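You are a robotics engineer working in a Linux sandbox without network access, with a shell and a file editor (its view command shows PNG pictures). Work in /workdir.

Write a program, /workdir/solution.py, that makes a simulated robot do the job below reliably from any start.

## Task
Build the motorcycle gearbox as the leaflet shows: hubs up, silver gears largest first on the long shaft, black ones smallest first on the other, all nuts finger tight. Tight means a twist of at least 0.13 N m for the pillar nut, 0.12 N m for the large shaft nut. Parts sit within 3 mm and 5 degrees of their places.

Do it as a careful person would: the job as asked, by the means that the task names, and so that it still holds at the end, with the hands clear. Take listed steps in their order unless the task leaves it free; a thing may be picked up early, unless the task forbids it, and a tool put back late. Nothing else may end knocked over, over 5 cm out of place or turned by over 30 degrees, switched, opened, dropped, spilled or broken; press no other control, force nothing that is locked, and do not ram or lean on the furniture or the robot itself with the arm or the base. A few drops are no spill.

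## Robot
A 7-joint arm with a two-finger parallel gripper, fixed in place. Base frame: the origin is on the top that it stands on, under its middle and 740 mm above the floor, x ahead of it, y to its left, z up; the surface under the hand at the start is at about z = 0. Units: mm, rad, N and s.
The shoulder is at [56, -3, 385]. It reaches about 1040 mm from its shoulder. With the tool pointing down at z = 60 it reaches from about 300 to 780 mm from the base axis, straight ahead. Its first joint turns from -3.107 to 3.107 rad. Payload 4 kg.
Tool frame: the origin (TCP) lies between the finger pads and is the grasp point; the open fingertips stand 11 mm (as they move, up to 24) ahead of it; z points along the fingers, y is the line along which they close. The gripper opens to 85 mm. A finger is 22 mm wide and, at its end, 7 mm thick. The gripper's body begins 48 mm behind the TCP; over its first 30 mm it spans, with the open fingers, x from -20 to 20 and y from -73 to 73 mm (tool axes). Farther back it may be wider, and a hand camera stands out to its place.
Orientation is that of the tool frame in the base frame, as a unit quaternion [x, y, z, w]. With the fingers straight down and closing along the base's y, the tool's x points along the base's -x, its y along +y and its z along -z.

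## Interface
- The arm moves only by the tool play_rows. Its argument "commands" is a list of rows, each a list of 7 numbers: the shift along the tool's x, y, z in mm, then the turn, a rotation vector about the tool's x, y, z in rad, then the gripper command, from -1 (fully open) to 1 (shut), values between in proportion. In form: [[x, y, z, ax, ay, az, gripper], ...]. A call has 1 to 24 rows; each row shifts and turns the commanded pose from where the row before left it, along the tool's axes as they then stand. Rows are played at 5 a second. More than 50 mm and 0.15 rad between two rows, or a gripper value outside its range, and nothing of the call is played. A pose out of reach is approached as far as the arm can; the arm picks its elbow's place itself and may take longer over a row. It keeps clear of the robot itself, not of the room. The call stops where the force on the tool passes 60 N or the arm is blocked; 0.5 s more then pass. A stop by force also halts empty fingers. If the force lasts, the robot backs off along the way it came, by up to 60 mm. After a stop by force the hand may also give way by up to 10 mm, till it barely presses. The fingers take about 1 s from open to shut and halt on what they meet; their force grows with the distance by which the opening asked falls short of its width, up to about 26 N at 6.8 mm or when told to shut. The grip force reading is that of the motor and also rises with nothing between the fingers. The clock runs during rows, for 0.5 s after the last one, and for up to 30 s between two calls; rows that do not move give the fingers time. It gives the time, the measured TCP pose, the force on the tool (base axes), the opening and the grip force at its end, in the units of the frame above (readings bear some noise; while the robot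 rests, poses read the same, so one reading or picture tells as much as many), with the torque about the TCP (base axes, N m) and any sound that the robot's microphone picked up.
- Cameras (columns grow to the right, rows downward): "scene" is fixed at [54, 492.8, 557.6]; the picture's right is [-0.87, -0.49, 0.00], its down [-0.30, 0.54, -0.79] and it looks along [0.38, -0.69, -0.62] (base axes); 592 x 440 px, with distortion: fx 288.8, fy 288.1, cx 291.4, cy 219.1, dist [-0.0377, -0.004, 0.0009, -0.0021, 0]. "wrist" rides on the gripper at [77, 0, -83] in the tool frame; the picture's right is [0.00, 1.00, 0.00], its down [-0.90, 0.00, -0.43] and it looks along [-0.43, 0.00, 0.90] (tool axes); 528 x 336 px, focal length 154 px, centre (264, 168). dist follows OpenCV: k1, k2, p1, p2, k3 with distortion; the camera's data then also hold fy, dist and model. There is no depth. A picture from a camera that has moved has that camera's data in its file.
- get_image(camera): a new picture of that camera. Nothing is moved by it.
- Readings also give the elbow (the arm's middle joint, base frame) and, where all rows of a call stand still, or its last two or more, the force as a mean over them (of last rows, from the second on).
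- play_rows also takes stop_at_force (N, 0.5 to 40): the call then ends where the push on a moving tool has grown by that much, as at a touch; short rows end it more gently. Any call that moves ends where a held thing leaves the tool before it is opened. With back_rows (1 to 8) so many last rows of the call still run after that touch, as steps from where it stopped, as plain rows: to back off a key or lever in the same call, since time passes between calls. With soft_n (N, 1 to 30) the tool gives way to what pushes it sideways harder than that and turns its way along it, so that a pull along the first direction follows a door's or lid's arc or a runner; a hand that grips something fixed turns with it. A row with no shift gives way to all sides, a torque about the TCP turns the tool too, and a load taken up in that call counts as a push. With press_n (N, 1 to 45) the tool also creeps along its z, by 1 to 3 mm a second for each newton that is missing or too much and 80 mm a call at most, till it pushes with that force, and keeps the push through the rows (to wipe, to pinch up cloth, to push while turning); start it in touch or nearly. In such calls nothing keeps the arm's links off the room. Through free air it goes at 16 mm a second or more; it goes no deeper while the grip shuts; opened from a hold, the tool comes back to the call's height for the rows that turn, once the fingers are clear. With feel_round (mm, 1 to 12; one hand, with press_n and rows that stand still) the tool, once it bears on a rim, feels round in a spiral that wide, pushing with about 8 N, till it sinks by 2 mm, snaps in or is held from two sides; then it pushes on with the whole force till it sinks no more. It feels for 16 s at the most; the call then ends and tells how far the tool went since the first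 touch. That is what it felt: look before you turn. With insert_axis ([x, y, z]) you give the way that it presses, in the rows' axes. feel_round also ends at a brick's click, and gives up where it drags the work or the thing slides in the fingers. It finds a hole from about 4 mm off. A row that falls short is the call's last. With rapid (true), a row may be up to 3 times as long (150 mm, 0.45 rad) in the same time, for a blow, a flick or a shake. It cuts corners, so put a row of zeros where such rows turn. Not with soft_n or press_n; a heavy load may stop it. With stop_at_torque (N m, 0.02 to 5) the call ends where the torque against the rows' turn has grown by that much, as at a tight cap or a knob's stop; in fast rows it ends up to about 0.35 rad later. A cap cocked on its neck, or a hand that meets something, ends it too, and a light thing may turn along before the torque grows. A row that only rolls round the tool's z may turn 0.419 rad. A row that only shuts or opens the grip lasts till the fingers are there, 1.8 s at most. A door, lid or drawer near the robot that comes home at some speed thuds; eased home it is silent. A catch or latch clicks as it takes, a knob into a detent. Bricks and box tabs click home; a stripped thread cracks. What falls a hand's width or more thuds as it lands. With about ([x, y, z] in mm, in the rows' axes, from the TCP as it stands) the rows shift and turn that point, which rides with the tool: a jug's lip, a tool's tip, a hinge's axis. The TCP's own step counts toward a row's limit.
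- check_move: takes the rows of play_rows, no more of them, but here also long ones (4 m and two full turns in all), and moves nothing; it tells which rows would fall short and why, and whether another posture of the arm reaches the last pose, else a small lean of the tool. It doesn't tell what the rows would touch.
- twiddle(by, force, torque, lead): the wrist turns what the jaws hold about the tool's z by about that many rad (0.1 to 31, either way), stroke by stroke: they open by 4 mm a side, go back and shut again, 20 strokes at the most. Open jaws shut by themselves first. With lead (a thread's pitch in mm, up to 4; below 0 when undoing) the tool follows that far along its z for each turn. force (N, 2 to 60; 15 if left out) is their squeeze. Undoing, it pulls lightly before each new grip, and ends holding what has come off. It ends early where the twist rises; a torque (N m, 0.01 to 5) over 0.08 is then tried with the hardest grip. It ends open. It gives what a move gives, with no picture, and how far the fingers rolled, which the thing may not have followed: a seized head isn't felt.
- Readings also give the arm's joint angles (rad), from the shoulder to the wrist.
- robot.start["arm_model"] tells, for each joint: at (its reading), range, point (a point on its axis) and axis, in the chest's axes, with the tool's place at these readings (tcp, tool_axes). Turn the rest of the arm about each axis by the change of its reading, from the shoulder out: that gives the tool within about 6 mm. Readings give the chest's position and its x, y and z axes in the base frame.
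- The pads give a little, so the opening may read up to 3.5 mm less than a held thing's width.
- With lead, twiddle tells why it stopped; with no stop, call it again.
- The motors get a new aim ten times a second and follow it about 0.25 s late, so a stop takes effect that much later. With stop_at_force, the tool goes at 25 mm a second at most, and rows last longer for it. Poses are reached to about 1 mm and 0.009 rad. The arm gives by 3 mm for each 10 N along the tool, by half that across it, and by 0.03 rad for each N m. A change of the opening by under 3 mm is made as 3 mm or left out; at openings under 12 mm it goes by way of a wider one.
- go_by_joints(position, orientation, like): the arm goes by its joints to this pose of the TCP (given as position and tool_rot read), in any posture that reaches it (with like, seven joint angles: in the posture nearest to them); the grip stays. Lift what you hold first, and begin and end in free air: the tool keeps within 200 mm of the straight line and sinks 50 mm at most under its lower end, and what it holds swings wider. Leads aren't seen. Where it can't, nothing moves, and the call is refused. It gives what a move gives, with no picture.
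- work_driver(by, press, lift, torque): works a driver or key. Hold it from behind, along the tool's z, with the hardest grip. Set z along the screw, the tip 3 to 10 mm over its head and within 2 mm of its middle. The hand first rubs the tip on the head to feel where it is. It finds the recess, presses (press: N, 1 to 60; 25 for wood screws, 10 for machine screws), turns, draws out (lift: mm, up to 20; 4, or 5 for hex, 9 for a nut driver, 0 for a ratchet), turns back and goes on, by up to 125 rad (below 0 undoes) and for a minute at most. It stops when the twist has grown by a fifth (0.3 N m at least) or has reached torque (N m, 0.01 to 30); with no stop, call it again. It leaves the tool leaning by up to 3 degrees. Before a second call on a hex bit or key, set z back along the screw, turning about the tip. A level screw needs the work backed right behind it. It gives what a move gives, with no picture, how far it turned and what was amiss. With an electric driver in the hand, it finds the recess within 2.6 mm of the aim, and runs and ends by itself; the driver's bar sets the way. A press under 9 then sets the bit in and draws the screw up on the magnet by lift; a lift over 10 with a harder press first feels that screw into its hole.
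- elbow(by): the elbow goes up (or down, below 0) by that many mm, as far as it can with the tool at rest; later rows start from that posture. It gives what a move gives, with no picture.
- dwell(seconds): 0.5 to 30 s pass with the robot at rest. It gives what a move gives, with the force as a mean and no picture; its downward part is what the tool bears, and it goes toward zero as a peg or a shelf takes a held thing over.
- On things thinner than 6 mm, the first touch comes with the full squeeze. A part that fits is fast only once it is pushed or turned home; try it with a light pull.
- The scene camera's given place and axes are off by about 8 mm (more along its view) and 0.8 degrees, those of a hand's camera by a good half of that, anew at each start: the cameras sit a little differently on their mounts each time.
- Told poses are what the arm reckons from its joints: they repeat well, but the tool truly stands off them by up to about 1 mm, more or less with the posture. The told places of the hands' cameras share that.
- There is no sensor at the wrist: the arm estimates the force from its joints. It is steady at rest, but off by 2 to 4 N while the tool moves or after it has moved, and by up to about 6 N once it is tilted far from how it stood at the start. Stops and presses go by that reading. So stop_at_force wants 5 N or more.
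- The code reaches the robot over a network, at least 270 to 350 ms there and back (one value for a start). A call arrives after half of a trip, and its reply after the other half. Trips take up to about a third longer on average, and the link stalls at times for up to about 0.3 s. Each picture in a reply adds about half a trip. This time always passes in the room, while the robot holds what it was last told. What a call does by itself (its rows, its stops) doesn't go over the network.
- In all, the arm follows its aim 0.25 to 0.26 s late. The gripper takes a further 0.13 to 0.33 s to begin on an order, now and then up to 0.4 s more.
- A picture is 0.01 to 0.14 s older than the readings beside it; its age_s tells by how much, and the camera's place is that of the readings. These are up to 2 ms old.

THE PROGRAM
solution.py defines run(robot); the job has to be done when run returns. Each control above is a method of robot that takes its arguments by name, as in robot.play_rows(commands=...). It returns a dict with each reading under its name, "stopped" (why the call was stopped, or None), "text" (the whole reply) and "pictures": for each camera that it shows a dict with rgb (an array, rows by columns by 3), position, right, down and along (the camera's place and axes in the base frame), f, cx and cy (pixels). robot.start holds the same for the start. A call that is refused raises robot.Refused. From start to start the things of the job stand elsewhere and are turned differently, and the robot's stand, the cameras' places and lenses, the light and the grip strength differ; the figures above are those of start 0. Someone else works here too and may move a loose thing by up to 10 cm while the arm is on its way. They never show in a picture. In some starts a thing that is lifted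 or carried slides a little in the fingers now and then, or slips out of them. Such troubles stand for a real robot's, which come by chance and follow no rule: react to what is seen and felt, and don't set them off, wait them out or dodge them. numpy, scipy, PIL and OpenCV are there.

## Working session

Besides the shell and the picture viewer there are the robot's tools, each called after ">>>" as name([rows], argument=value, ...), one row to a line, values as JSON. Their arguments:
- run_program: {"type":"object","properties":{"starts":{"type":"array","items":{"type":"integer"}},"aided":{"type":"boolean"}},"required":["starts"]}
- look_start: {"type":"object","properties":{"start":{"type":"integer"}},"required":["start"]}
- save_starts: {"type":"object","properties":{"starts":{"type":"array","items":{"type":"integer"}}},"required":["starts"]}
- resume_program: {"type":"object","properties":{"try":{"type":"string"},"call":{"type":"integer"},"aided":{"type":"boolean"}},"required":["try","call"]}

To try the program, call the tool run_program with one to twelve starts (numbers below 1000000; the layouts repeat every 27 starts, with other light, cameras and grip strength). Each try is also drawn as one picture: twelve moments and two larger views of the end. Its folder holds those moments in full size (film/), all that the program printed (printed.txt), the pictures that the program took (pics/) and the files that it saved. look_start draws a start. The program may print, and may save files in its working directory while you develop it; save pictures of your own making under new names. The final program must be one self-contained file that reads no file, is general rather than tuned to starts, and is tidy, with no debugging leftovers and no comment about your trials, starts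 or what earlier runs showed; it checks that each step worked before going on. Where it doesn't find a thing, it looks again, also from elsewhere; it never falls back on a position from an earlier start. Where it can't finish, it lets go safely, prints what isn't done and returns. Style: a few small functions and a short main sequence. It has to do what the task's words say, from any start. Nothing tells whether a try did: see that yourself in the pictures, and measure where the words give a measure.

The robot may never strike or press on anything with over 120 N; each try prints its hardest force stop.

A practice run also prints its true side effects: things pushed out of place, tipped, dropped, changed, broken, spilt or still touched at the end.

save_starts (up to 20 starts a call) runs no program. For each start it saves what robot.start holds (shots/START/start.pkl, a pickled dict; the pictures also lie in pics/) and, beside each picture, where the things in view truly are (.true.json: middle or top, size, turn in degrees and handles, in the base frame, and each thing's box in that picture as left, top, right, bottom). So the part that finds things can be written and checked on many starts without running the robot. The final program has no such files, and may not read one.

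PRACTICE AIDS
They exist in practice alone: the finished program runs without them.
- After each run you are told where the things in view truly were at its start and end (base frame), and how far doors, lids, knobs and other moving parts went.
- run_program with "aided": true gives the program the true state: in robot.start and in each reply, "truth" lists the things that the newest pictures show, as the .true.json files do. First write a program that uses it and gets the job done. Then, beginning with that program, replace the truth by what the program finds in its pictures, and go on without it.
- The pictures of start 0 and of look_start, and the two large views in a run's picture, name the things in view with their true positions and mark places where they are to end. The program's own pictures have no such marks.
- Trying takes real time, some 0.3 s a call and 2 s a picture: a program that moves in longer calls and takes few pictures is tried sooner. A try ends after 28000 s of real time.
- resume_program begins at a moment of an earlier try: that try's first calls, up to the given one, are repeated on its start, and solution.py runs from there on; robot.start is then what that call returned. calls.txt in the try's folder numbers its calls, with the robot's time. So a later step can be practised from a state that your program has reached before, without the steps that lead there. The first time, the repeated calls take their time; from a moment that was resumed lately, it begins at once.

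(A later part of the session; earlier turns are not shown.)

>>> run_program(starts=[309,310,311,312,313,314,315,316,317,319,320,323])

```text
start 309: the program ran to its end; ended at 1344 s after 558 calls; force stops 0; side effects: none; picture: runs/031_start309/film.png
truly, at the start (base frame, mm): largest silver gear middle [389.0, 410.0, 9.0], turned 31.0 degrees; large silver gear middle [776.0, 203.0, 9.0], turned -72.0 degrees; small black gear middle [57.0, 434.0, 9.0], turned -177.0 degrees; small silver gear middle [378.0, 104.0, 9.0], turned -110.0 degrees; large black gear middle [221.0, 232.0, 9.0], turned 163.0 degrees; smallest silver gear middle [851.0, 227.0, 9.0], turned 69.0 degrees; largest black gear middle [182.0, 93.0, 9.0], turned -78.0 degrees; pillar sleeve middle [292.0, 365.0, 38.0], turned 29.0 degrees; red shaft bearing middle [567.0, 321.0, 5.0], turned -26.0 degrees; pillar sleeve middle [134.0, 247.0, 9.0], turned -6.0 degrees; red shaft bearing middle [651.0, 395.0, 5.0], turned -76.0 degrees; bearing bridge middle [179.0, 314.0, 6.0], turned 2.0 degrees; front sprocket middle [686.0, 473.0, 8.0], turned -86.0 degrees; pillar nut middle [266.0, 411.0, 6.0], turned 24.0 degrees; pillar nut middle [740.0, 268.0, 6.0], turned 141.0 degrees; large shaft nut middle [566.0, 403.0, 6.0], turned -42.0 degrees
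truly, at the end (base frame, mm): largest silver gear middle [421.0, 250.0, 32.0], turned 32.0 degrees; large silver gear middle [421.0, 250.0, 50.0], turned -59.0 degrees; small silver gear middle [421.0, 250.0, 68.0], turned -87.0 degrees; largest black gear middle [379.0, 250.0, 86.0], turned -116.0 degrees; pillar sleeve middle [470.0, 250.0, 58.0], turned -1.0 degrees; pillar sleeve middle [330.0, 250.0, 58.0], turned -43.0 degrees; red shaft bearing middle [379.0, 250.0, 104.0], turned -68.0 degrees; bearing bridge middle [400.0, 250.0, 102.0], turned 0.0 degrees; front sprocket middle [421.0, 250.0, 117.0], turned -125.0 degrees; pillar nut middle [470.0, 250.0, 113.0], turned 2.0 degrees; pillar nut middle [330.0, 250.0, 113.0], turned 141.0 degrees; large shaft nut middle [421.0, 250.0, 131.0], turned -17.0 degrees; leaflet middle [392.0, 581.0, 133.0], turned -4.0 degrees
The gearbox is built.

start 310: the program ran to its end; ended at 1476 s after 602 calls; force stops 0; side effects: none; picture: runs/031_start310/film.png
truly, at the start (base frame, mm): largest silver gear middle [519.0, 8.0, 9.0], turned -163.0 degrees; smallest black gear middle [436.0, 72.0, 9.0], turned -43.0 degrees; large silver gear middle [407.0, -217.0, 9.0], turned 116.0 degrees; small black gear middle [374.0, 157.0, 9.0], turned -81.0 degrees; small silver gear middle [830.0, -156.0, 9.0], turned 11.0 degrees; large black gear middle [151.0, -88.0, 9.0], turned 21.0 degrees; smallest silver gear middle [537.0, -145.0, 9.0], turned -78.0 degrees; largest black gear middle [137.0, 267.0, 9.0], turned -98.0 degrees; pillar sleeve middle [159.0, 112.0, 38.0], turned -58.0 degrees; red shaft bearing middle [787.0, -284.0, 5.0], turned 1.0 degrees; pillar sleeve middle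 [301.0, 349.0, 38.0], turned 30.0 degrees; red shaft bearing middle [604.0, -300.0, 5.0], turned -159.0 degrees; bearing bridge middle [253.0, 234.0, 6.0], turned 42.0 degrees; front sprocket middle [718.0, -120.0, 8.0], turned -79.0 degrees; pillar nut middle [401.0, 320.0, 6.0], turned -84.0 degrees; pillar nut middle [604.0, -201.0, 6.0], turned 71.0 degrees
truly, at the end (base frame, mm): largest silver gear middle [404.0, -50.0, 32.0], turned -139.0 degrees; large silver gear middle [404.0, -50.0, 50.0], turned 157.0 degrees; small black gear middle [374.0, -20.0, 50.0], turned -113.0 degrees; small silver gear middle [404.0, -50.0, 68.0], turned 161.0 degrees; large black gear middle [374.0, -21.0, 68.0], turned -11.0 degrees; largest black gear middle [374.0, -20.0, 86.0], turned 137.0 degrees; pillar sleeve middle [439.0, -85.0, 58.0], turned -90.0 degrees; pillar sleeve middle [340.0, 14.0, 58.0], turned -105.0 degrees; red shaft bearing middle [374.0, -20.0, 104.0], turned -129.0 degrees; bearing bridge middle [389.0, -35.0, 102.0], turned -45.0 degrees; front sprocket middle [404.0, -50.0, 117.0], turned -84.0 degrees; pillar nut middle [438.0, -85.0, 113.0], turned 51.0 degrees; pillar nut middle [339.0, 14.0, 113.0], turned 66.0 degrees; large shaft nut middle [404.0, -50.0, 131.0], turned -165.0 degrees; leaflet middle [651.0, 171.0, 133.0], turned -45.0 degrees
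The gearbox is built.

start 311: the program ran to its end; ended at 1708 s after 741 calls; force stops 0; side effects: none; picture: runs/031_start311/film.png
truly, at the start (base frame, mm): largest silver gear middle [322.0, 402.0, 9.0], turned 100.0 degrees; smallest black gear middle [31.0, 537.0, 9.0], turned -20.0 degrees; large silver gear middle [652.0, 476.0, 9.0], turned 153.0 degrees; small black gear middle [65.0, 477.0, 9.0], turned 38.0 degrees; small silver gear middle [458.0, 349.0, 9.0], turned -15.0 degrees; large black gear middle [-107.0, 442.0, 9.0], turned 160.0 degrees; smallest silver gear middle [706.0, 320.0, 9.0], turned -44.0 degrees; largest black gear middle [259.0, 126.0, 9.0], turned 60.0 degrees; pillar sleeve middle [124.0, 273.0, 50.0], turned -68.0 degrees; red shaft bearing middle [470.0, 421.0, 5.0], turned 34.0 degrees; pillar sleeve middle [-21.0, 249.0, 38.0], turned -102.0 degrees; red shaft bearing middle [714.0, 118.0, 5.0], turned 0.0 degrees; bearing bridge middle [173.0, 260.0, 6.0], turned 145.0 degrees; front sprocket middle [806.0, 451.0, 8.0], turned 35.0 degrees; pillar nut middle [119.0, 433.0, 6.0], turned 3.0 degrees; pillar nut middle [792.0, 173.0, 6.0], turned 89.0 degrees
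truly, at the end (base frame, mm): largest silver gear middle [421.0, 250.0, 32.0], turned 124.0 degrees; large silver gear middle [421.0, 250.0, 50.0], turned -43.0 degrees; small silver gear middle [421.0, 250.0, 68.0], turned -22.0 degrees; largest black gear middle [379.0, 250.0, 86.0], turned 158.0 degrees; pillar sleeve middle [470.0, 250.0, 58.0], turned -113.0 degrees; red shaft bearing middle [379.0, 250.0, 104.0], turned 45.0 degrees; pillar sleeve middle [330.0, 250.0, 58.0], turned 101.0 degrees; bearing bridge middle [400.0, 250.0, 102.0], turned 180.0 degrees; front sprocket middle [421.0, 250.0, 117.0], turned 30.0 degrees; pillar nut middle [470.0, 250.0, 113.0], turned -83.0 degrees; pillar nut middle [330.0, 250.0, 113.0], turned 117.0 degrees; large shaft nut middle [421.0, 250.0, 131.0], turned -180.0 degrees; leaflet middle [365.0, 562.0, 133.0], turned -1.0 degrees
The gearbox is built.

start 312: the program ran to its end; ended at 1846 s after 761 calls; force stops 0; side effects: none; picture: runs/031_start312/film.png
truly, at the start (base frame, mm): largest silver gear middle [112.0, -477.0, 9.0], turned 30.0 degrees; smallest black gear middle [736.0, 8.0, 9.0], turned -50.0 degrees; large silver gear middle [-20.0, -244.0, 9.0], turned -161.0 degrees; small black gear middle [301.0, 147.0, 9.0], turned -139.0 degrees; small silver gear middle [128.0, -180.0, 9.0], turned 19.0 degrees; large black gear middle [718.0, 260.0, 9.0], turned 158.0 degrees; smallest silver gear middle [260.0, -254.0, 9.0], turned 126.0 degrees; largest black gear middle [576.0, 178.0, 9.0], turned -59.0 degrees; pillar sleeve middle [431.0, 236.0, 38.0], turned 78.0 degrees; red shaft bearing middle [68.0, -283.0, 5.0], turned 114.0 degrees; pillar sleeve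 middle [609.0, 231.0, 38.0], turned -37.0 degrees; red shaft bearing middle [108.0, -344.0, 5.0], turned 131.0 degrees; bearing bridge middle [385.0, -144.0, 6.0], turned -137.0 degrees; front sprocket middle [187.0, -389.0, 8.0], turned 21.0 degrees; pillar nut middle [392.0, 193.0, 6.0], turned 118.0 degrees; pillar nut middle [270.0, -180.0, 6.0], turned 145.0 degrees
truly, at the end (base frame, mm): largest silver gear middle [268.0, -85.0, 32.0], turned 95.0 degrees; smallest black gear middle [298.0, -56.0, 32.0], turned -123.0 degrees; large silver gear middle [268.0, -85.0, 50.0], turned -25.0 degrees; small black gear middle [298.0, -56.0, 50.0], turned -124.0 degrees; small silver gear middle [268.0, -86.0, 68.0], turned 111.0 degrees; large black gear middle [298.0, -55.0, 68.0], turned 90.0 degrees; largest black gear middle [298.0, -56.0, 86.0], turned -82.0 degrees; pillar sleeve middle [332.0, -21.0, 58.0], turned 62.0 degrees; pillar sleeve middle [234.0, -121.0, 58.0], turned -67.0 degrees; red shaft bearing middle [298.0, -56.0, 104.0], turned -151.0 degrees; bearing bridge middle [283.0, -71.0, 102.0], turned 45.0 degrees; front sprocket middle [268.0, -86.0, 117.0], turned -45.0 degrees; pillar nut middle [233.0, -120.0, 113.0], turned 177.0 degrees; pillar nut middle [332.0, -21.0, 113.0], turned 168.0 degrees; large shaft nut middle [268.0, -85.0, 131.0], turned -165.0 degrees; leaflet middle [537.0, -243.0, 133.0], turned -127.0 degrees
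The gearbox is built.

start 313: the program ran to its end; ended at 1741 s after 723 calls; force stops 0; side effects: none; picture: runs/031_start313/film.png
truly, at the start (base frame, mm): largest silver gear middle [242.0, -147.0, 9.0], turned -172.0 degrees; smallest black gear middle [402.0, -206.0, 9.0], turned 126.0 degrees; large silver gear middle [496.0, -53.0, 9.0], turned 12.0 degrees; small black gear middle [679.0, -384.0, 9.0], turned 55.0 degrees; small silver gear middle [500.0, -332.0, 9.0], turned -56.0 degrees; large black gear middle [892.0, -486.0, 9.0], turned 57.0 degrees; smallest silver gear middle [190.0, -231.0, 9.0], turned -125.0 degrees; largest black gear middle [987.0, -44.0, 9.0], turned -113.0 degrees; pillar sleeve middle [910.0, -191.0, 38.0], turned 90.0 degrees; red shaft bearing middle [168.0, -327.0, 5.0], turned 161.0 degrees; pillar sleeve middle [863.0, -175.0, 38.0], turned -42.0 degrees; red shaft bearing middle [326.0, -220.0, 5.0], turned -147.0 degrees; bearing bridge middle [716.0, -297.0, 6.0], turned 12.0 degrees; front sprocket middle [338.0, -346.0, 8.0], turned 73.0 degrees; pillar nut middle [590.0, -89.0, 6.0], turned -179.0 degrees; pillar nut middle [342.0, -147.0, 6.0], turned -78.0 degrees
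truly, at the end (base frame, mm): largest silver gear middle [529.0, -200.0, 32.0], turned 52.0 degrees; large silver gear middle [529.0, -200.0, 50.0], turned -14.0 degrees; small black gear middle [571.0, -200.0, 50.0], turned 59.0 degrees; small silver gear middle [529.0, -200.0, 68.0], turned -43.0 degrees; large black gear middle [571.0, -200.0, 68.0], turned 2.0 degrees; largest black gear middle [571.0, -200.0, 86.0], turned -105.0 degrees; pillar sleeve middle [620.0, -200.0, 58.0], turned -60.0 degrees; red shaft bearing middle [571.0, -200.0, 104.0], turned -137.0 degrees; pillar sleeve middle [480.0, -200.0, 58.0], turned -57.0 degrees; bearing bridge middle [550.0, -200.0, 102.0], turned 0.0 degrees; front sprocket middle [529.0, -200.0, 117.0], turned 64.0 degrees; pillar nut middle [620.0, -200.0, 113.0], turned 171.0 degrees; pillar nut middle [480.0, -200.0, 113.0], turned -108.0 degrees; large shaft nut middle [529.0, -200.0, 131.0], turned 78.0 degrees; leaflet middle [526.0, -542.0, 133.0], turned 177.0 degrees
The gearbox is built.

start 314: the program ran to its end; ended at 1437 s after 567 calls; force stops 0; side effects: none; picture: runs/031_start314/film.png
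truly, at the start (base frame, mm): largest silver gear middle [567.0, -149.0, 9.0], turned 25.0 degrees; smallest black gear middle [210.0, -4.0, 9.0], turned -156.0 degrees; large silver gear middle [567.0, 28.0, 9.0], turned -40.0 degrees; small black gear middle [65.0, 348.0, 9.0], turned -40.0 degrees; small silver gear middle [632.0, -54.0, 9.0], turned -7.0 degrees; large black gear middle [246.0, -68.0, 9.0], turned 125.0 degrees; smallest silver gear middle [515.0, -377.0, 9.0], turned -117.0 degrees; largest black gear middle [360.0, 366.0, 9.0], turned 178.0 degrees; pillar sleeve middle [348.0, 253.0, 38.0], turned -130.0 degrees; red shaft bearing middle [771.0, -311.0, 5.0], turned 7.0 degrees; pillar sleeve middle [120.0, 327.0, 38.0], turned 141.0 degrees; red shaft bearing middle [713.0, -103.0, 5.0], turned 86.0 degrees; bearing bridge middle [401.0, 130.0, 6.0], turned -55.0 degrees; front sprocket middle [506.0, -24.0, 8.0], turned -53.0 degrees; pillar nut middle [286.0, 150.0, 6.0], turned -69.0 degrees; pillar nut middle [642.0, -310.0, 6.0], turned -141.0 degrees
truly, at the end (base frame, mm): largest silver gear middle [404.0, -50.0, 32.0], turned -85.0 degrees; smallest black gear middle [374.0, -21.0, 32.0], turned -19.0 degrees; large silver gear middle [404.0, -50.0, 50.0], turned -55.0 degrees; small black gear middle [374.0, -21.0, 50.0], turned -85.0 degrees; small silver gear middle [404.0, -50.0, 68.0], turned -17.0 degrees; large black gear middle [374.0, -20.0, 68.0], turned 97.0 degrees; largest black gear middle [374.0, -21.0, 86.0], turned -102.0 degrees; pillar sleeve middle [339.0, 14.0, 58.0], turned 153.0 degrees; red shaft bearing middle [374.0, -21.0, 104.0], turned 5.0 degrees; bearing bridge middle [389.0, -36.0, 102.0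], turned -45.0 degrees; front sprocket middle [404.0, -50.0, 117.0], turned -78.0 degrees; pillar nut middle [438.0, -85.0, 113.0], turned -129.0 degrees; pillar nut middle [339.0, 14.0, 113.0], turned -111.0 degrees; large shaft nut middle [404.0, -50.0, 131.0], turned 127.0 degrees; leaflet middle [608.0, 211.0, 133.0], turned -40.0 degrees
The gearbox is built.

start 315: the program ran to its end; ended at 1630 s after 739 calls; force stops 0; side effects: none; picture: runs/031_start315/film.png
truly, at the start (base frame, mm): largest silver gear middle [217.0, -241.0, 9.0], turned -173.0 degrees; smallest black gear middle [539.0, 54.0, 9.0], turned 54.0 degrees; large silver gear middle [230.0, -97.0, 9.0], turned 31.0 degrees; small black gear middle [425.0, 336.0, 9.0], turned 165.0 degrees; small silver gear middle [288.0, -19.0, 9.0], turned -125.0 degrees; large black gear middle [620.0, 23.0, 9.0], turned 29.0 degrees; smallest silver gear middle [372.0, -44.0, 9.0], turned 8.0 degrees; largest black gear middle [369.0, 292.0, 9.0], turned -50.0 degrees; pillar sleeve middle [925.0, 335.0, 9.0], turned 42.0 degrees; red shaft bearing middle [488.0, -57.0, 5.0], turned 123.0 degrees; pillar sleeve middle [713.0, 88.0, 38.0], turned 126.0 degrees; red shaft bearing middle [584.0, -38.0, 5.0], turned -85.0 degrees; bearing bridge middle [595.0, 321.0, 6.0], turned -48.0 degrees; front sprocket middle [454.0, -266.0, 8.0], turned -61.0 degrees; pillar nut middle [328.0, 132.0, 6.0], turned 83.0 degrees; pillar nut middle [517.0, -106.0, 6.0], turned -60.0 degrees
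truly, at the end (base frame, mm): largest silver gear middle [445.0, 91.0, 32.0], turned -90.0 degrees; smallest black gear middle [474.0, 121.0, 32.0], turned 69.0 degrees; large silver gear middle [444.0, 91.0, 50.0], turned 74.0 degrees; small black gear middle [475.0, 121.0, 50.0], turned 163.0 degrees; small silver gear middle [445.0, 91.0, 68.0], turned 16.0 degrees; large black gear middle [474.0, 121.0, 68.0], turned 12.0 degrees; smallest silver gear middle [445.0, 91.0, 86.0], turned 23.0 degrees; largest black gear middle [474.0, 121.0, 86.0], turned -80.0 degrees; pillar sleeve middle [509.0, 155.0, 58.0], turned -75.0 degrees; red shaft bearing middle [475.0, 121.0, 104.0], turned 136.0 degrees; pillar sleeve middle [410.0, 57.0, 58.0], turned 96.0 degrees; bearing bridge middle [460.0, 106.0, 102.0], turned 45.0 degrees; front sprocket middle [445.0, 91.0, 117.0], turned 86.0 degrees; pillar nut middle [509.0, 156.0, 113.0], turned 42.0 degrees; pillar nut middle [410.0, 57.0, 113.0], turned 175.0 degrees; large shaft nut middle [445.0, 91.0, 131.0], turned 107.0 degrees
The gearbox is built.

start 316: the program ran to its end; ended at 1663 s after 713 calls; force stops 0; side effects: none; picture: runs/031_start316/film.png
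truly, at the start (base frame, mm): largest silver gear middle [348.0, -244.0, 9.0], turned -42.0 degrees; smallest black gear middle [472.0, 10.0, 9.0], turned 151.0 degrees; large silver gear middle [204.0, -354.0, 9.0], turned 157.0 degrees; small black gear middle [469.0, 94.0, 9.0], turned 42.0 degrees; small silver gear middle [108.0, -293.0, 9.0], turned -13.0 degrees; large black gear middle [369.0, 216.0, 9.0], turned 97.0 degrees; smallest silver gear middle [31.0, -247.0, 9.0], turned 113.0 degrees; largest black gear middle [666.0, 262.0, 9.0], turned -168.0 degrees; pillar sleeve middle [527.0, -17.0, 50.0], turned 67.0 degrees; red shaft bearing middle [342.0, -138.0, 5.0], turned -50.0 degrees; pillar sleeve middle [454.0, 71.0, 10.0], turned 47.0 degrees; red shaft bearing middle [409.0, -107.0, 5.0], turned -158.0 degrees; bearing bridge middle [575.0, 26.0, 6.0], turned 48.0 degrees; front sprocket middle [90.0, -426.0, 8.0], turned -105.0 degrees; pillar nut middle [425.0, 273.0, 6.0], turned 123.0 degrees; pillar nut middle [164.0, -206.0, 6.0], turned -45.0 degrees
truly, at the end (base frame, mm): largest silver gear middle [303.0, -50.0, 32.0], turned 69.0 degrees; large silver gear middle [303.0, -50.0, 50.0], turned -136.0 degrees; small silver gear middle [303.0, -50.0, 68.0], turned 76.0 degrees; pillar sleeve middle [269.0, -85.0, 58.0], turned 67.0 degrees; red shaft bearing middle [333.0, -21.0, 104.0], turned -22.0 degrees; pillar sleeve middle [368.0, 14.0, 58.0], turned 29.0 degrees; bearing bridge middle [318.0, -36.0, 102.0], turned 45.0 degrees; front sprocket middle [303.0, -50.0, 117.0], turned -60.0 degrees; pillar nut middle [269.0, -85.0, 113.0], turned 160.0 degrees; pillar nut middle [368.0, 14.0, 113.0], turned -5.0 degrees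; large shaft nut middle [303.0, -50.0, 131.0], turned 134.0 degrees; leaflet middle [553.0, -279.0, 133.0], turned -140.0 degrees
The gearbox is built.

start 317: the program ran to its end; ended at 1636 s after 697 calls; force stops 0; side effects: none; picture: runs/031_start317/film.png
truly, at the start (base frame, mm): largest silver gear middle [594.0, -161.0, 9.0], turned 38.0 degrees; smallest black gear middle [169.0, 109.0, 9.0], turned -60.0 degrees; large silver gear middle [695.0, -368.0, 9.0], turned 132.0 degrees; small black gear middle [153.0, 472.0, 9.0], turned -13.0 degrees; small silver gear middle [499.0, 107.0, 9.0], turned 117.0 degrees; large black gear middle [328.0, 289.0, 9.0], turned -42.0 degrees; smallest silver gear middle [455.0, -337.0, 9.0], turned 54.0 degrees; largest black gear middle [53.0, 267.0, 9.0], turned 131.0 degrees; pillar sleeve middle [262.0, 380.0, 38.0], turned -135.0 degrees; red shaft bearing middle [803.0, -207.0, 5.0], turned 142.0 degrees; pillar sleeve middle [348.0, 263.0, 10.0], turned -67.0 degrees; red shaft bearing middle [707.0, -259.0, 5.0], turned 162.0 degrees; bearing bridge middle [296.0, 192.0, 6.0], turned 113.0 degrees; front sprocket middle [817.0, -12.0, 8.0], turned 172.0 degrees; pillar nut middle [226.0, -12.0, 6.0], turned 26.0 degrees; pillar nut middle [503.0, -2.0, 6.0], turned -112.0 degrees
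truly, at the end (base frame, mm): largest silver gear middle [404.0, -50.0, 32.0], turned 31.0 degrees; smallest black gear middle [374.0, -21.0, 32.0], turned -12.0 degrees; large silver gear middle [404.0, -51.0, 50.0], turned 156.0 degrees; small black gear middle [374.0, -21.0, 50.0], turned 158.0 degrees; large black gear middle [374.0, -21.0, 68.0], turned 3.0 degrees; largest black gear middle [374.0, -21.0, 86.0], turned 32.0 degrees; red shaft bearing middle [374.0, -21.0, 104.0], turned 133.0 degrees; pillar sleeve middle [340.0, 14.0, 58.0], turned 30.0 degrees; bearing bridge middle [389.0, -35.0, 102.0], turned -45.0 degrees; front sprocket middle [404.0, -51.0, 117.0], turned -49.0 degrees; pillar nut middle [339.0, 14.0, 113.0], turned 29.0 degrees; pillar nut middle [438.0, -85.0, 113.0], turned -153.0 degrees; large shaft nut middle [404.0, -50.0, 131.0], turned -25.0 degrees; leaflet middle [608.0, 240.0, 133.0], turned -44.0 degrees
The gearbox is built.

start 319: the program ran to its end; ended at 1643 s after 772 calls; force stops 0; side effects: none; picture: runs/031_start319/film.png
truly, at the start (base frame, mm): largest silver gear middle [278.0, -458.0, 9.0], turned 41.0 degrees; smallest black gear middle [629.0, 47.0, 9.0], turned -114.0 degrees; large silver gear middle [27.0, -208.0, 9.0], turned 132.0 degrees; small black gear middle [327.0, 241.0, 9.0], turned -88.0 degrees; small silver gear middle [83.0, -421.0, 9.0], turned 130.0 degrees; large black gear middle [714.0, 81.0, 9.0], turned 64.0 degrees; smallest silver gear middle [226.0, -258.0, 9.0], turned -44.0 degrees; largest black gear middle [508.0, 109.0, 9.0], turned 124.0 degrees; pillar sleeve middle [552.0, 1.0, 50.0], turned -3.0 degrees; red shaft bearing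 middle [345.0, -173.0, 5.0], turned -4.0 degrees; pillar sleeve middle [397.0, -23.0, 44.0], turned -56.0 degrees; red shaft bearing middle [303.0, -286.0, 5.0], turned -131.0 degrees; bearing bridge middle [524.0, -36.0, 6.0], turned 42.0 degrees; front sprocket middle [174.0, -173.0, 8.0], turned 66.0 degrees; pillar nut middle [337.0, 117.0, 6.0], turned -87.0 degrees; pillar nut middle [119.0, -262.0, 6.0], turned -71.0 degrees
truly, at the end (base frame, mm): largest silver gear middle [304.0, -50.0, 32.0], turned 143.0 degrees; smallest black gear middle [333.0, -20.0, 32.0], turned -122.0 degrees; large silver gear middle [303.0, -50.0, 50.0], turned -119.0 degrees; small black gear middle [333.0, -20.0, 50.0], turned -82.0 degrees; small silver gear middle [303.0, -50.0, 68.0], turned -138.0 degrees; large black gear middle [333.0, -20.0, 68.0], turned 20.0 degrees; largest black gear middle [333.0, -21.0, 86.0], turned 120.0 degrees; pillar sleeve middle [269.0, -85.0, 58.0], turned 12.0 degrees; pillar sleeve middle [367.0, 14.0, 58.0], turned -26.0 degrees; red shaft bearing middle [333.0, -21.0, 104.0], turned -89.0 degrees; bearing bridge middle [318.0, -36.0, 102.0], turned 45.0 degrees; front sprocket middle [303.0, -50.0, 117.0], turned 108.0 degrees; pillar nut middle [269.0, -85.0, 113.0], turned -91.0 degrees; pillar nut middle [368.0, 14.0, 113.0], turned -26.0 degrees; large shaft nut middle [303.0, -50.0, 131.0], turned -106.0 degrees; leaflet middle [596.0, -213.0, 133.0], turned -139.0 degrees
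The gearbox is built.

start 320: the program ran to its end; ended at 1496 s after 589 calls; force stops 0; side effects: none; picture: runs/031_start320/film.png
truly, at the start (base frame, mm): largest silver gear middle [294.0, -123.0, 9.0], turned 169.0 degrees; smallest black gear middle [689.0, 383.0, 9.0], turned 38.0 degrees; large silver gear middle [452.0, -37.0, 9.0], turned 151.0 degrees; small black gear middle [422.0, 273.0, 9.0], turned 20.0 degrees; small silver gear middle [701.0, 102.0, 9.0], turned 168.0 degrees; large black gear middle [645.0, 165.0, 9.0], turned -49.0 degrees; smallest silver gear middle [387.0, -202.0, 9.0], turned -143.0 degrees; largest black gear middle [642.0, 331.0, 9.0], turned -98.0 degrees; pillar sleeve middle [742.0, 260.0, 10.0], turned -128.0 degrees; red shaft bearing middle [582.0, 66.0, 5.0], turned -119.0 degrees; pillar sleeve middle [754.0, 423.0, 38.0], turned 44.0 degrees; red shaft bearing middle [290.0, 70.0, 5.0], turned 94.0 degrees; bearing bridge middle [789.0, 208.0, 6.0], turned 49.0 degrees; front sprocket middle [552.0, -55.0, 8.0], turned -130.0 degrees; pillar nut middle [701.0, 451.0, 6.0], turned 108.0 degrees; pillar nut middle [512.0, 10.0, 6.0], turned 110.0 degrees
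truly, at the end (base frame, mm): largest silver gear middle [516.0, 162.0, 32.0], turned -154.0 degrees; large silver gear middle [515.0, 162.0, 50.0], turned -175.0 degrees; small silver gear middle [516.0, 162.0, 68.0], turned 87.0 degrees; large black gear middle [545.0, 192.0, 68.0], turned -9.0 degrees; largest black gear middle [545.0, 192.0, 86.0], turned -111.0 degrees; pillar sleeve middle [580.0, 226.0, 58.0], turned -17.0 degrees; pillar sleeve middle [481.0, 127.0, 58.0], turned 30.0 degrees; red shaft bearing middle [545.0, 192.0, 104.0], turned 90.0 degrees; bearing bridge middle [530.0, 177.0, 102.0], turned 45.0 degrees; front sprocket middle [516.0, 162.0, 117.0], turned -145.0 degrees; pillar nut middle [580.0, 227.0, 113.0], turned 83.0 degrees; pillar nut middle [481.0, 127.0, 113.0], turned 99.0 degrees; large shaft nut middle [515.0, 162.0, 131.0], turned 15.0 degrees; leaflet middle [724.0, -113.0, 133.0], turned -131.0 degrees
The gearbox is built.

start 323: the program ran to its end; ended at 663 s after 289 calls; force stops 1, the hardest at 60 N; side effects: none; picture: runs/031_start323/film.png
truly, at the start (base frame, mm): largest silver gear middle [660.0, 185.0, 9.0], turned -8.0 degrees; smallest black gear middle [163.0, 326.0, 9.0], turned 117.0 degrees; large silver gear middle [666.0, -85.0, 9.0], turned 165.0 degrees; small black gear middle [263.0, -142.0, 9.0], turned -165.0 degrees; small silver gear middle [728.0, 30.0, 9.0], turned -40.0 degrees; large black gear middle [487.0, 147.0, 9.0], turned -158.0 degrees; smallest silver gear middle [493.0, 235.0, 9.0], turned -88.0 degrees; largest black gear middle [554.0, -85.0, 9.0], turned 9.0 degrees; pillar sleeve middle [341.0, 6.0, 38.0], turned -179.0 degrees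; red shaft bearing middle [761.0, -96.0, 5.0], turned -127.0 degrees; pillar sleeve middle [238.0, 51.0, 38.0], turned 85.0 degrees; red shaft bearing middle [752.0, 247.0, 5.0], turned -53.0 degrees; bearing bridge middle [339.0, 187.0, 6.0], turned -8.0 degrees; front sprocket middle [861.0, 283.0, 8.0], turned -80.0 degrees; pillar nut middle [108.0, 228.0, 6.0], turned -65.0 degrees; pillar nut middle [821.0, 30.0, 6.0], turned 149.0 degrees
truly, at the end (base frame, mm): largest silver gear middle [521.0, 50.0, 32.0], turned 68.0 degrees; smallest black gear middle [455.0, -188.0, 14.0], turned -112.0 degrees; large silver gear middle [666.0, -85.0, 9.0], turned 165.0 degrees; small black gear middle [263.0, -142.0, 9.0], turned -165.0 degrees; small silver gear middle [728.0, 30.0, 9.0], turned -40.0 degrees; large black gear middle [487.0, 147.0, 9.0], turned -158.0 degrees; smallest silver gear middle [494.0, 237.0, 9.0], turned -92.0 degrees; largest black gear middle [554.0, -85.0, 9.0], turned 9.0 degrees; pillar sleeve middle [341.0, 6.0, 38.0], turned -179.0 degrees; red shaft bearing middle [761.0, -96.0, 5.0], turned -127.0 degrees; pillar sleeve middle [238.0, 51.0, 38.0], turned 85.0 degrees; red shaft bearing middle [752.0, 247.0, 5.0], turned -53.0 degrees; bearing bridge middle [339.0, 187.0, 6.0], turned -8.0 degrees; front sprocket middle [861.0, 283.0, 8.0], turned -80.0 degrees; pillar nut middle [108.0, 228.0, 6.0], turned -65.0 degrees; pillar nut middle [821.0, 30.0, 6.0], turned 149.0 degrees
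Stopped: the fingers missed the smallest black gear. Not done: smallest black gear, large silver gear, small black gear, small silver gear, large black gear, smallest silver gear, largest black gear, pillar sleeve, pillar sleeve, bearing bridge, shaft bearing, shaft bearing, pillar nut, pillar nut, front sprocket, large shaft nut
```

```bash
cd /workdir; for d in runs/031*; do echo == $d; grep -E "TROUBLE|left the|TIGHT|END|refused" $d/log.txt | sed -E 's/F=.*q3=[-0-9.]+//' | cut -c1-130 | uniq -c | head -30; done
```

```text
== runs/031_start309
      1     refused go_by_joints it found no way there; nothing moved
      2      refused go_by_joints it found no way there; nothing moved
      4     refused go_by_joints it found no way there; nothing moved
      1  END cpu 46.102473381
== runs/031_start310
      1     refused go_by_joints it found no way there; nothing moved
      1    . 89 2r  p=[ 398.5 -210.4  115.5]  stopped in row 2: the held thing left the tool; the commanded pose is now the measured one
      1    TROUBLE the large silver gear did not come up
      1    . 102 2r  p=[ 414.  -222.1  115.8]  stopped in row 2: the held thing left the tool; the commanded pose is now the measured one
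      1    TROUBLE the large silver gear did not come up
      1    . 252 2r  p=[244.4 227.1 105. ]  stopped in row 2: the held thing left the tool; the commanded pose is now the measured one
      1    TROUBLE the bearing bridge did not come up
      1  END cpu 59.44705219
== runs/031_start311
      6     refused go_by_joints it found no way there; nothing moved
      2      refused go_by_joints it found no way there; nothing moved
      1     refused go_by_joints it found no way there; nothing moved
      1    . 194 2r  p=[-20.9 269.4 155.2]  stopped in row 2: the held thing left the tool; the commanded pose is now the measured one
      1    TROUBLE the pillar sleeve did not come up
      1      refused go_by_joints it found no way there; nothing moved
      2     refused go_by_joints it found no way there; nothing moved
      1     TIGHT route 6 n2 from [118.6 176.4 275.8] h169l30
      1     refused go_by_joints it found no way there; nothing moved
      1     TIGHT route 8 n2 from [-92.8 311.6 104.7] h146l-30
      1    TROUBLE the fingers missed the shaft bearing
      1  END cpu 66.317839821
== runs/031_start312
      1     TIGHT route 0 n4 from [658.6   6.2 282.4] h1l-10
      1     TIGHT route 4 n4 from [738.8  25.9 114.1] h84l-15
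      1     refused go_by_joints it found no way there; nothing moved
      1     TROUBLE a move was cut short
      1     refused go_by_joints it found no way there; nothing moved
      1     TROUBLE a move was cut short
      1  END cpu 51.80267986
== runs/031_start313
      2     refused go_by_joints it found no way there; nothing moved
      1     . 60 24r  p=[274.9 -94.1 229.6]  heard: thud stopped in row 5: the held thing left the tool; the commanded pose is now the mea
      1     TROUBLE a move was cut short
      8    TROUBLE the largest black gear did not come up
      1   . 301 3r  p=[958.7 -47.1 124.7]  stopped in row 1: the held thing left the tool; the commanded pose is now the measured one
      1    TROUBLE the largest black gear did not come up
      1   . 315 3r  p=[931.4 -34.  149.9]  stopped in row 1: the held thing left the tool; the commanded pose is now the measured one
      1     refused go_by_joints it found no way there; nothing moved
      1  END cpu 88.377306999
== runs/031_start314
      1    TROUBLE the fingers missed the largest silver gear
      1  END cpu 52.184722814
== runs/031_start315
      1     refused go_by_joints it found no way there; nothing moved
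      1    TROUBLE the fingers missed the largest silver gear
      1    TROUBLE there is no room to fit the pillar sleeve
      1  END cpu 53.756647509
== runs/031_start316
      1     refused go_by_joints it found no way there; nothing moved
      1     TROUBLE a move was cut short
      3     refused go_by_joints it found no way there; nothing moved
      1  END cpu 42.592311738
== runs/031_start317
      1     refused go_by_joints it found no way there; nothing moved
      1    TROUBLE there is no room to fit the pillar sleeve
      1      refused go_by_joints it found no way there; nothing moved
      1    . 247 2r  p=[ 480.2 -230.1  104.1]  stopped in row 2: the held thing left the tool; the commanded pose is now the measured one
      1    TROUBLE the pillar sleeve did not come up
      1  END cpu 60.094535385
== runs/031_start319
      1     refused go_by_joints it found no way there; nothing moved
      1  END cpu 41.596422875
== runs/031_start320
      1     refused go_by_joints it found no way there; nothing moved
      1  END cpu 44.1131076
== runs/031_start323
      1     refused go_by_joints it found no way there; nothing moved
      1     TIGHT route 13 n4 from [141.2 254.7 348. ] h72l-0
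      1     TIGHT route 10 n3 from [180.3 295.9 112. ] h119l45
      1     refused go_by_joints it found no way there; nothing moved
      1     . 83 23r  p=[474.7  30.  112.9]  stopped in row 13: the held thing left the tool; the commanded pose is now the measured one
      1     TROUBLE a move was cut short
      2    TROUBLE the fingers missed the smallest black gear
      1     TROUBLE there is no room to fit the smallest black gear
      1    TROUBLE the fingers missed the smallest black gear
      1    TROUBLE the smallest black gear does not go on
      1    TROUBLE the smallest black gear does not lie upright
      1    TROUBLE the fingers missed the smallest black gear
      1     . 203 0r  p=[ 438.9 -173.2  114.9]  stopped: the held thing left the tool; the commanded pose is now the measured one q=[-0.44
      1     TROUBLE a move was cut short
      1    TROUBLE something is in the way of the smallest black gear
      1    TROUBLE the fingers missed the smallest black gear
      1    TROUBLE the smallest black gear does not lie upright
      2    TROUBLE the fingers missed the smallest black gear
      1     TROUBLE the fingers missed the smallest black gear
      1    TROUBLE the fingers missed the smallest black gear
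      1  END cpu 75.367809482
```

```bash
cd /workdir; awk '/fit smallest black/{f=1} f' runs/031_start323/log.txt | grep -vE "look_at|withdraw" | cut -c1-200 | head -120
```

```text
 fit smallest black gear@-21 [call 67 t=179 pic 21]
    travel [141.2 254.7 348. ] h72l0 [call 67 t=179 pic 21]
  find -> <smallest black gear [164.6 328.    0. ] y-16 s42 n10>
  plan -> (gap 7.9 h119 l45 z0.3) (gap 2.0 h90 l45 z23.0)
  take <smallest black gear [164.6 328.    0. ] y-16 s42 n10> smallest black gear (gap 7.9 h119 l45 z0.3) [call 70 t=189 pic 22]
   . 71 1r  p=[141.2 254.4 348. ] F=[ 2.4  1.  -0.2] Mz=0.04 w=29.6 q3=-0.2 
   travel [201.2 261.9  99.2] h119l45 [call 71 t=197 pic 22]
    TIGHT route 13 n4 from [141.2 254.7 348. ] h72l-0
   . 78 2r  p=[182.5 291.9  63.2] F=[3.  1.2 0.5] Mz=0.17 w=29.6 q3=-0.1 
   . 79 1r {'stop_at_force': 7} p=[168.3 316.3  35.9] F=[ 3.1 -0.3 -0.7] Mz=0.24 w=29.6 q3=-0.1 
   . 80 1r  p=[168.3 316.1  36. ] F=[ 3.  -0.1 -0.2] Mz=0.23 w=18.8 q3=-0.1 
   . 81 2r  p=[180.2 295.9 112.4] F=[ 2.6  1.4 -1.1] Mz=0.12 w=18.8 q3=-0.1 
  put_on smallest black gear@-21 [-16.6  -0.   33.6] (gap 2.0 h90 l45 z23.0) [call 81 t=222 pic 23]
   travel [480.6  38.4 200.5] h90l45 [call 81 t=222 pic 23]
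    TIGHT route 10 n3 from [180.3 295.9 112. ] h119l45
    refused go_by_joints it found no way there; nothing moved
    . 83 23r  p=[474.7  30.  112.9] F=[  4.2 -28.1   0.9] Mz=-0.18 w=0.0 q3=0.4 stopped in row 13: the held thing left the tool; the commanded pose is now the measured one
    TROUBLE a move was cut short
  . 84 1r  p=[469.7  29.6 108.8] F=[ -1.6 -29.5  -4.1] Mz=-0.32 w=28.8 q3=0.4 
  . 85 2r  p=[467.7  28.  114.5] F=[ 0.7  2.1 -1.4] Mz=0.02 w=28.8 q3=0.5 stopped in row 2: the force on the tool passed its limit at 60 N (the readings are from after the stop); the commanded pose is
 fit smallest black gear@-21 [call 85 t=232 pic 23]
    travel [391.1  19.5 237. ] h3l0 [call 85 t=232 pic 23]
    travel [427.2 164.5 118. ] h60l0 [call 88 t=240 pic 24]
  find -> <smallest black gear [467.8 228.6   0. ] y4 s16 n2>
  plan -> (gap 4.5 h19 l-15 z-0.3) (gap 2.5 h150 l-15 z37.0)
  take <smallest black gear [467.8 228.6   0. ] y4 s16 n2> smallest black gear (gap 4.5 h19 l-15 z-0.3) [call 90 t=244 pic 25]
   . 91 1r  p=[426.6 164.6 117.5] F=[1.4 0.5 0. ] Mz=0.15 w=30.0 q3=-0.0 
   travel [489.2 236.1 123.8] h19l-15 [call 91 t=251 pic 25]
   . 96 2r  p=[477.2 231.8  75.6] F=[0.5 1.5 0.8] Mz=-0.02 w=30.0 q3=-0.0 
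   . 97 1r {'stop_at_force': 7} p=[466.5 228.1  36.1] F=[ 0.9 -1.1  2. ] Mz=0.04 w=30.0 q3=-0.0 
   . 98 1r  p=[467.2 227.8  36.8] F=[-0.3 -0.4  1.7] Mz=0.06 w=26.0 q3=-0.0 
   TROUBLE the fingers missed the smallest black gear
  . 99 1r  p=[467.2 227.8  36.8] F=[-0.3 -0.5  1.6] Mz=0.05 w=36.4 q3=-0.0 
  . 100 4r  p=[466.5 228.9 195. ] F=[ 1.4  0.7 -1.7] Mz=-0.07 w=36.4 q3=-0.0 
 fit smallest black gear@-21 [call 100 t=266 pic 26]
    travel [428.4 162.4 118. ] h59l-0 [call 100 t=266 pic 26]
  find -> <smallest black gear [467.  229.3   0. ] y-12 s26 n3>
  plan -> (gap 4.0 h183 l15 z0.3) (gap 2.5 h-0 l15 z37.0)
  take <smallest black gear [467.  229.3   0. ] y-12 s26 n3> smallest black gear (gap 4.0 h183 l15 z0.3) [call 102 t=269 pic 27]
   . 103 1r  p=[428.  162.4 117.8] F=[2.5 1.5 0.6] Mz=0.25 w=30.4 q3=-0.0 
   travel [489.7 230.5 123.8] h-177l15 [call 103 t=278 pic 27]
   . 108 2r  p=[478.2 231.1  75.2] F=[0.5 0.4 1.3] Mz=0.09 w=30.4 q3=-0.1 
   . 109 1r {'stop_at_force': 7} p=[467.9 230.9  37. ] F=[ 0.8 -0.7  1.7] Mz=-0.07 w=30.4 q3=-0.1 
   . 110 1r  p=[467.9 230.8  37. ] F=[ 0.5 -0.6  2.1] Mz=-0.07 w=26.0 q3=-0.1 
   TROUBLE the fingers missed the smallest black gear
  . 111 1r  p=[467.9 230.8  36.9] F=[ 0.6 -0.8  1.6] Mz=-0.07 w=36.0 q3=-0.1 
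  . 112 4r  p=[468.1 231.  195.5] F=[ 1.1  1.  -0.4] Mz=-0.03 w=36.0 q3=-0.1 
 fit smallest black gear@-21 [call 112 t=298 pic 28]
    travel [429.2 164.9 118. ] h60l-0 [call 112 t=298 pic 28]
  find -> <smallest black gear [466.8 232.1   0. ] y-13 s45 n5>
  turn_over <smallest black gear [466.8 232.1   0. ] y-13 s45 n5> smallest black gear [1.2 1.1 1. ] [call 116 t=310 pic 29]
   plan_shift -> smallest black gear (gap -6.8 h137 l64 z0.3) [ 452. -192.    0.]
   make_room <smallest black gear [466.8 232.1   0. ] y-13 s45 n5> smallest black gear [call 116 t=310 pic 29]
    plan_shift -> smallest black gear (gap 6.4 h2 l-30 z-0.3) [ 452. -192.    0.]
    take <smallest black gear [466.8 232.1   0. ] y-13 s45 n5> smallest black gear (gap 6.4 h2 l-30 z-0.3) [call 116 t=310 pic 29]
     . 117 1r  p=[428.9 164.6 117.7] F=[ 1.8  0.9 -0.8] Mz=0.12 w=39.2 q3=0.0 
     travel [511.7 234.  106.7] h2l-30 [call 117 t=316 pic 29]
     . 122 2r  p=[486.3 233.   63.3] F=[1.7 0.  0.9] Mz=-0.21 w=39.2 q3=-0.0 
     . 123 1r {'stop_at_force': 7} p=[466.  232.1  28.8] F=[ 2.1 -0.6  1.3] Mz=0.06 w=39.2 q3=-0.0 
     . 124 1r  p=[466.3 231.9  29.2] F=[ 1.8 -0.8  2. ] Mz=0.04 w=27.2 q3=-0.0 
     . 125 2r  p=[489.9 232.6 105.5] F=[ 1.6  0.1 -0.5] Mz=-0.03 w=27.2 q3=-0.0 
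    set_down [ 451.9 -192.    28.8] h-30l-30 [call 125 t=330 pic 30]
     travel [ 451.9 -192.   108.8] h-30l-30 [call 125 t=330 pic 30]
     . 129 2r {'stop_at_force': 7} p=[ 452.  -192.2   29. ] F=[ 0.9 -1.1  1. ] Mz=-0.16 w=27.2 q3=0.0 stopped in row 2: the force on the tool changed by as much as was asked; the commanded pose now li
     . 130 1r  p=[ 451.9 -192.2   29. ] F=[ 1.  -1.1  0.4] Mz=-0.16 w=36.8 q3=0.0 
    TROUBLE there is no room to fit the smallest black gear
  . 131 4r  p=[ 452.1 -192.2  195.4] F=[ 2.4  0.2 -0.2] Mz=0.07 w=36.8 q3=0.0 
 fit smallest black gear@-21 [call 131 t=344 pic 30]
    travel [ 382.8 -158.1  237. ] h-26l0 [call 131 t=344 pic 30]
    travel [ 384.3 -156.6  118. ] h-26l0 [call 133 t=348 pic 31]
  find -> <smallest black gear [ 453.7 -190.2    0. ] y-84 s38 n2>
  plan -> (gap 47.8 h-24 l0 z0.0) (gap 2.5 h-0 l0 z41.0)
  take <smallest black gear [ 453.7 -190.2    0. ] y-84 s38 n2> smallest black gear (gap 47.8 h-24 l0 z0.0) [call 135 t=351 pic 32]
   . 136 1r  p=[ 384.3 -156.7  118. ] F=[1.9 0.2 1.4] Mz=0.07 w=30.0 q3=0.0 
   travel [ 453.7 -190.2  124.8] h-24l-0 [call 136 t=355 pic 32]
   . 139 2r  p=[ 451.2 -189.1   74.5] F=[0.9 0.7 0.2] Mz=-0.03 w=30.0 q3=0.0 
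   . 140 1r {'stop_at_force': 7} p=[ 450.7 -189.2   34.4] F=[0.4 0.5 1.7] Mz=0.07 w=30.0 q3=0.0 
   . 141 1r  p=[ 450.7 -188.9   35. ] F=[0.5 0.5 2.8] Mz=0.06 w=26.8 q3=0.0 
   TROUBLE the fingers missed the smallest black gear
  . 142 1r  p=[ 450.7 -188.9   34.9] F=[0.6 0.5 1.5] Mz=0.06 w=36.8 q3=0.0 
  . 143 4r  p=[ 450.8 -188.5  195.1] F=[ 0.9  0.1 -1.6] Mz=0.08 w=36.8 q3=0.0 
 fit smallest black gear@-21 [call 143 t=366 pic 33]
    travel [ 381.8 -155.2  118. ] h-26l0 [call 143 t=366 pic 33]
  find -> <smallest black gear [ 453.5 -183.9    0. ] y90 s76 n4>
  plan -> (gap 47.8 h300 l0 z0.0) (gap 2.5 h-0 l0 z41.0)
  take <smallest black gear [ 453.5 -183.9    0. ] y90 s76 n4> smallest black gear (gap 47.8 h300 l0 z0.0) [call 145 t=368 pic 34]
   . 146 1r  p=[ 381.7 -155.5  117.6] F=[1.7 0.6 0.4] Mz=0.15 w=30.0 q3=0.0 
   travel [ 453.5 -183.9  124.8] h-60l0 [call 146 t=373 pic 34]
   . 149 2r  p=[ 451.9 -181.7   74.5] F=[-0.7  0.6 -0.8] Mz=0.16 w=30.0 q3=0.0 
   . 150 1r {'stop_at_force': 7} p=[ 451.1 -181.4   34.6] F=[-0.1  0.2  2. ] Mz=0.22 w=30.0 q3=0.0 
   . 151 1r  p=[ 451.5 -181.6   35.5] F=[-0.3  0.   3.3] Mz=0.2 w=18.8 q3=0.0 
   . 152 2r  p=[ 450.8 -181.3  114.7] F=[ 0.1  0.4 -2.6] Mz=0.23 w=18.8 q3=0.0 
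  put_on smallest black gear@-21 [ 0.  -0.  34.8] (gap 2.5 h-0 l0 z41.0) [call 152 t=383 pic 35]
   travel [480.6  50.4 199.8] h-0l0 [call 152 t=383 pic 35]
    . 154 3r {'stop_at_force': 7} p=[480.1  50.  151.7] F=[0.4 0.7 1. ] Mz=0.01 w=18.8 q3=-0.0 stopped in row 2: the force on the tool changed by as much as was asked; the commanded pose now lies on t
    . 155 2r {'feel_round': 4} p=[487.4  44.7 142.6] F=[1.4 0.4 1.7] Mz=0.0 w=18.8 q3=0.0 the tool went since the first touch: [7.0, -5.3, -8.7] stopped in row 2: it sank and bears again, or is held f
   lower -> 116
   TROUBLE the smallest black gear does not go on
  . 156 3r  p=[487.5  44.7 234.9] F=[ 0.7  1.  -0.9] Mz=0.0 w=18.8 q3=0.0 
  set_down [ 451.8 -181.5   34.8] h-60l0 [call 156 t=402 pic 35]
   travel [ 451.8 -181.5  114.8] h-60l0 [call 156 t=402 pic 35]
   . 158 2r {'stop_at_force': 7} p=[ 451.3 -181.1   35.6] F=[-0.1  1.1  0.8] Mz=0.2 w=18.8 q3=0.0 stopped in row 2: the force on the tool changed by as much as was asked; the commanded pose now lies o
   . 159 1r  p=[ 451.4 -181.2   35.5] F=[ 0.3  0.7 -0.1] Mz=0.2 w=29.6 q3=0.0 
  . 160 4r  p=[ 452.3 -181.   195. ] F=[ 0.5 -0.6 -1. ] Mz=0.05 w=29.6 q3=0.0 
 fit smallest black gear@-21 [call 160 t=412 pic 35]
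    travel [ 381.8 -144.5  237. ] h-24l-0 [call 160 t=412 pic 35]
    travel [ 385.7 -153.4  118. ] h-25l0 [call 162 t=414 pic 36]
  find -> <smallest black gear [ 455.  -185.9    0. ] y-65 s34 n2>
  turn_over <smallest black gear [ 455.  -185.9    0. ] y-65 s34 n2> smallest black gear [1.2 1.1 1. ] [call 164 t=417 pic 37]
   plan_shift -> smallest black gear (gap 14.6 h10 l58 z0.3) [ 452. -192.    0.]
   take <smallest black gear [ 455.  -185.9    0. ] y-65 s34 n2> smallest black gear (gap 14.6 h10 l58 z0.3) [call 164 t=417 pic 37]
    . 165 1r  p=[ 385.8 -153.3  117.8] F=[ 0.8 -0.6  1.1] Mz=0.05 w=38.4 q3=0.0 
    travel [ 369.3 -201.1   72.2] h10l58 [call 165 t=420 pic 37]
    . 170 2r  p=[ 412.8 -192.5   45.9] F=[-1.2  2.7 -0.4] Mz=-0.14 w=38.4 q3=-0.1 
    . 171 1r {'stop_at_force': 7} p=[ 446.3 -186.4   24. ] F=[-1.1  2.4 -0.7] Mz=-0.14 w=38.4 q3=-0.1 
    . 172 1r  p=[ 446.4 -186.7   24.3] F=[-1.1  2.1 -0.2] Mz=-0.12 w=27.6 q3=-0.1 
    . 173 2r  p=[ 422.  -190.8  101.3] F=[ 0.2  2.8 -2.8] Mz=-0.04 w=27.6 q3=-0.1 
   set_down [ 448.7 -204.4   72.6] h-105l-65 [call 173 t=435 pic 38]
    travel [ 448.7 -204.4  152.6] h-105l-65 [call 173 t=435 pic 38]
    . 179 2r {'stop_at_force': 7} p=[ 448.5 -204.4   69. ] F=[2.4 1.5 0. ] Mz=0.11 w=27.6 q3=0.0 
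```

```bash
cd /workdir/tmp; cat rp.py; cat e13.py; grep -n -B3 -A6 "TIGHT" ../runs/031_start31[12]/log.txt | cut -c1-220 | grep -v '^\S*  *\. ' | head -60; sed -n 80,86p ../runs/031_start323/calls.txt | cut -c1-600
```

```text
import sys,pickle,re; sys.path.insert(0,'/workdir/tmp')
from core import *
import core
from PIL import Image
np.set_printoptions(precision=2,suppress=True,linewidth=200)
class R0:
    start=dict(position=[400,0,300],tool_rot=[0,1,0,0]); Refused=KeyError
def load(run):
    P=pickle.load(open(f'/workdir/runs/{run}/pics.pkl','rb'))
    l=[l for l in open(f'/workdir/runs/{run}/log.txt') if 'PARTS' in l][0]
    m=re.match(r' *PARTS \[(.*?)\] (\S+) \[(.*?)\]',l)
    return P,np.array(m[1].split(),float),np.radians(float(m[2])),np.array(m[3].split(),float)
def replay(run,n,done=0):
    P,mid,yaw,mount=load(run)
    F=Fitter(R0()); F.mount,F.middle,F.yaw=mount,mid,yaw
    F.fixed=np.vstack([STAND, np.c_[F.middle + BASE[:, :3] @ turn('Z', F.yaw).T, BASE[:, 3]]])
    for p in P[:n]: F.take_in(p)
    for s in STEPS[:done]:
        F.fixed=np.vstack([F.fixed, s.kind.balls(F.post(s, s.seat), F.yaw)]); F.wanted.pop(0)
    return F,P
from rp import *
F,P=replay('027_start256',29,1)
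F.p,F.R=np.array([463.1,25.7,117.6]),tool_axes(np.radians(3.),0.); F.now=dict(F.now); F.now['joint angles']=posture(F.p,F.R)[0]; F.opening=38
p,R=np.array([476.6,83.7,72.2]),tool_axes(np.radians(-40.),np.radians(58.))
print(F.joints(),posture(p,R))
balls,boxes=F.obstacles(),hand_boxes(0,38)
for stops in F.routes(p,R):
    path = pose_at(np.vstack([np.linspace(a, b, 16) for a, b in zip(stops, stops[1:])]))
    gaps = np.minimum(clearance(balls, boxes, *path), F.space.wall_gaps(*path[:2]))
    lack = np.maximum(min(25, gaps[0] - 4, gaps[-1] - 4) - gaps, 0)
    print(len(stops),round(np.sum(lack**2)),gaps.min().round(),gaps.argmin(),path[0][gaps.argmin()].round(), path[0][:,2].max().round(), [s[[0,4,5,6]].round(1).tolist() for s in stops[1:-1]])
../runs/031_start311/log.txt-304-  take <pillar sleeve [-58.3 288.4   0. ] y-34 s78 n9> pillar sleeve (gap -6.5 h146 l-30 z-0.3) [call 229 t=595 pic 49]
../runs/031_start311/log.txt-306-   travel [-110.5  323.5  106.2] h146l-30 [call 230 t=599 pic 49]
../runs/031_start311/log.txt:307:    TIGHT route 6 n2 from [118.6 176.4 275.8] h169l30
../runs/031_start311/log.txt-308-    refused go_by_joints it found no way there; nothing moved
../runs/031_start311/log.txt-314-  put_on pillar sleeve@-70 [-39.1   0.   44.2] (gap 3.4 h0 l60 z20.0) [call 236 t=614 pic 50]
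../runs/031_start311/log.txt-315-   travel [311.  248.9 220.9] h0l60 [call 236 t=614 pic 50]
../runs/031_start311/log.txt:316:    TIGHT route 8 n2 from [-92.8 311.6 104.7] h146l-30
../runs/031_start311/log.txt-320-   lower -> 19.41
../runs/031_start311/log.txt-322- DONE pillar sleeve@-70 []
--
../runs/031_start312/log.txt-84-  take <smallest black gear [736.4   6.7   0. ] y24 s51 n9> smallest black gear (gap 7.8 h84 l-15 z-0.3) [call 81 t=193 pic 29]
../runs/031_start312/log.txt-86-   travel [739.   29.3 123.8] h84l-15 [call 82 t=197 pic 29]
../runs/031_start312/log.txt:87:    TIGHT route 0 n4 from [658.6   6.2 282.4] h1l-10
../runs/031_start312/log.txt-92-  put_on smallest black gear@-21 [10.1 -0.  35.4] (gap 2.5 h375 l-15 z37.0) [call 91 t=217 pic 30]
../runs/031_start312/log.txt-93-   travel [298.2 -56.6 201.8] h15l-15 [call 91 t=217 pic 30]
../runs/031_start312/log.txt:94:    TIGHT route 4 n4 from [738.8  25.9 114.1] h84l-15
../runs/031_start312/log.txt-98-   lower -> 37.00
../runs/031_start312/log.txt-100-   press_home -> 0
80 220.3 s play_rows
81 221.5 s play_rows
82 225.2 s go_by_joints
83 229.6 s play_rows
84 231.2 s play_rows
85 232.4 s play_rows
86 236.4 s go_by_joints
```

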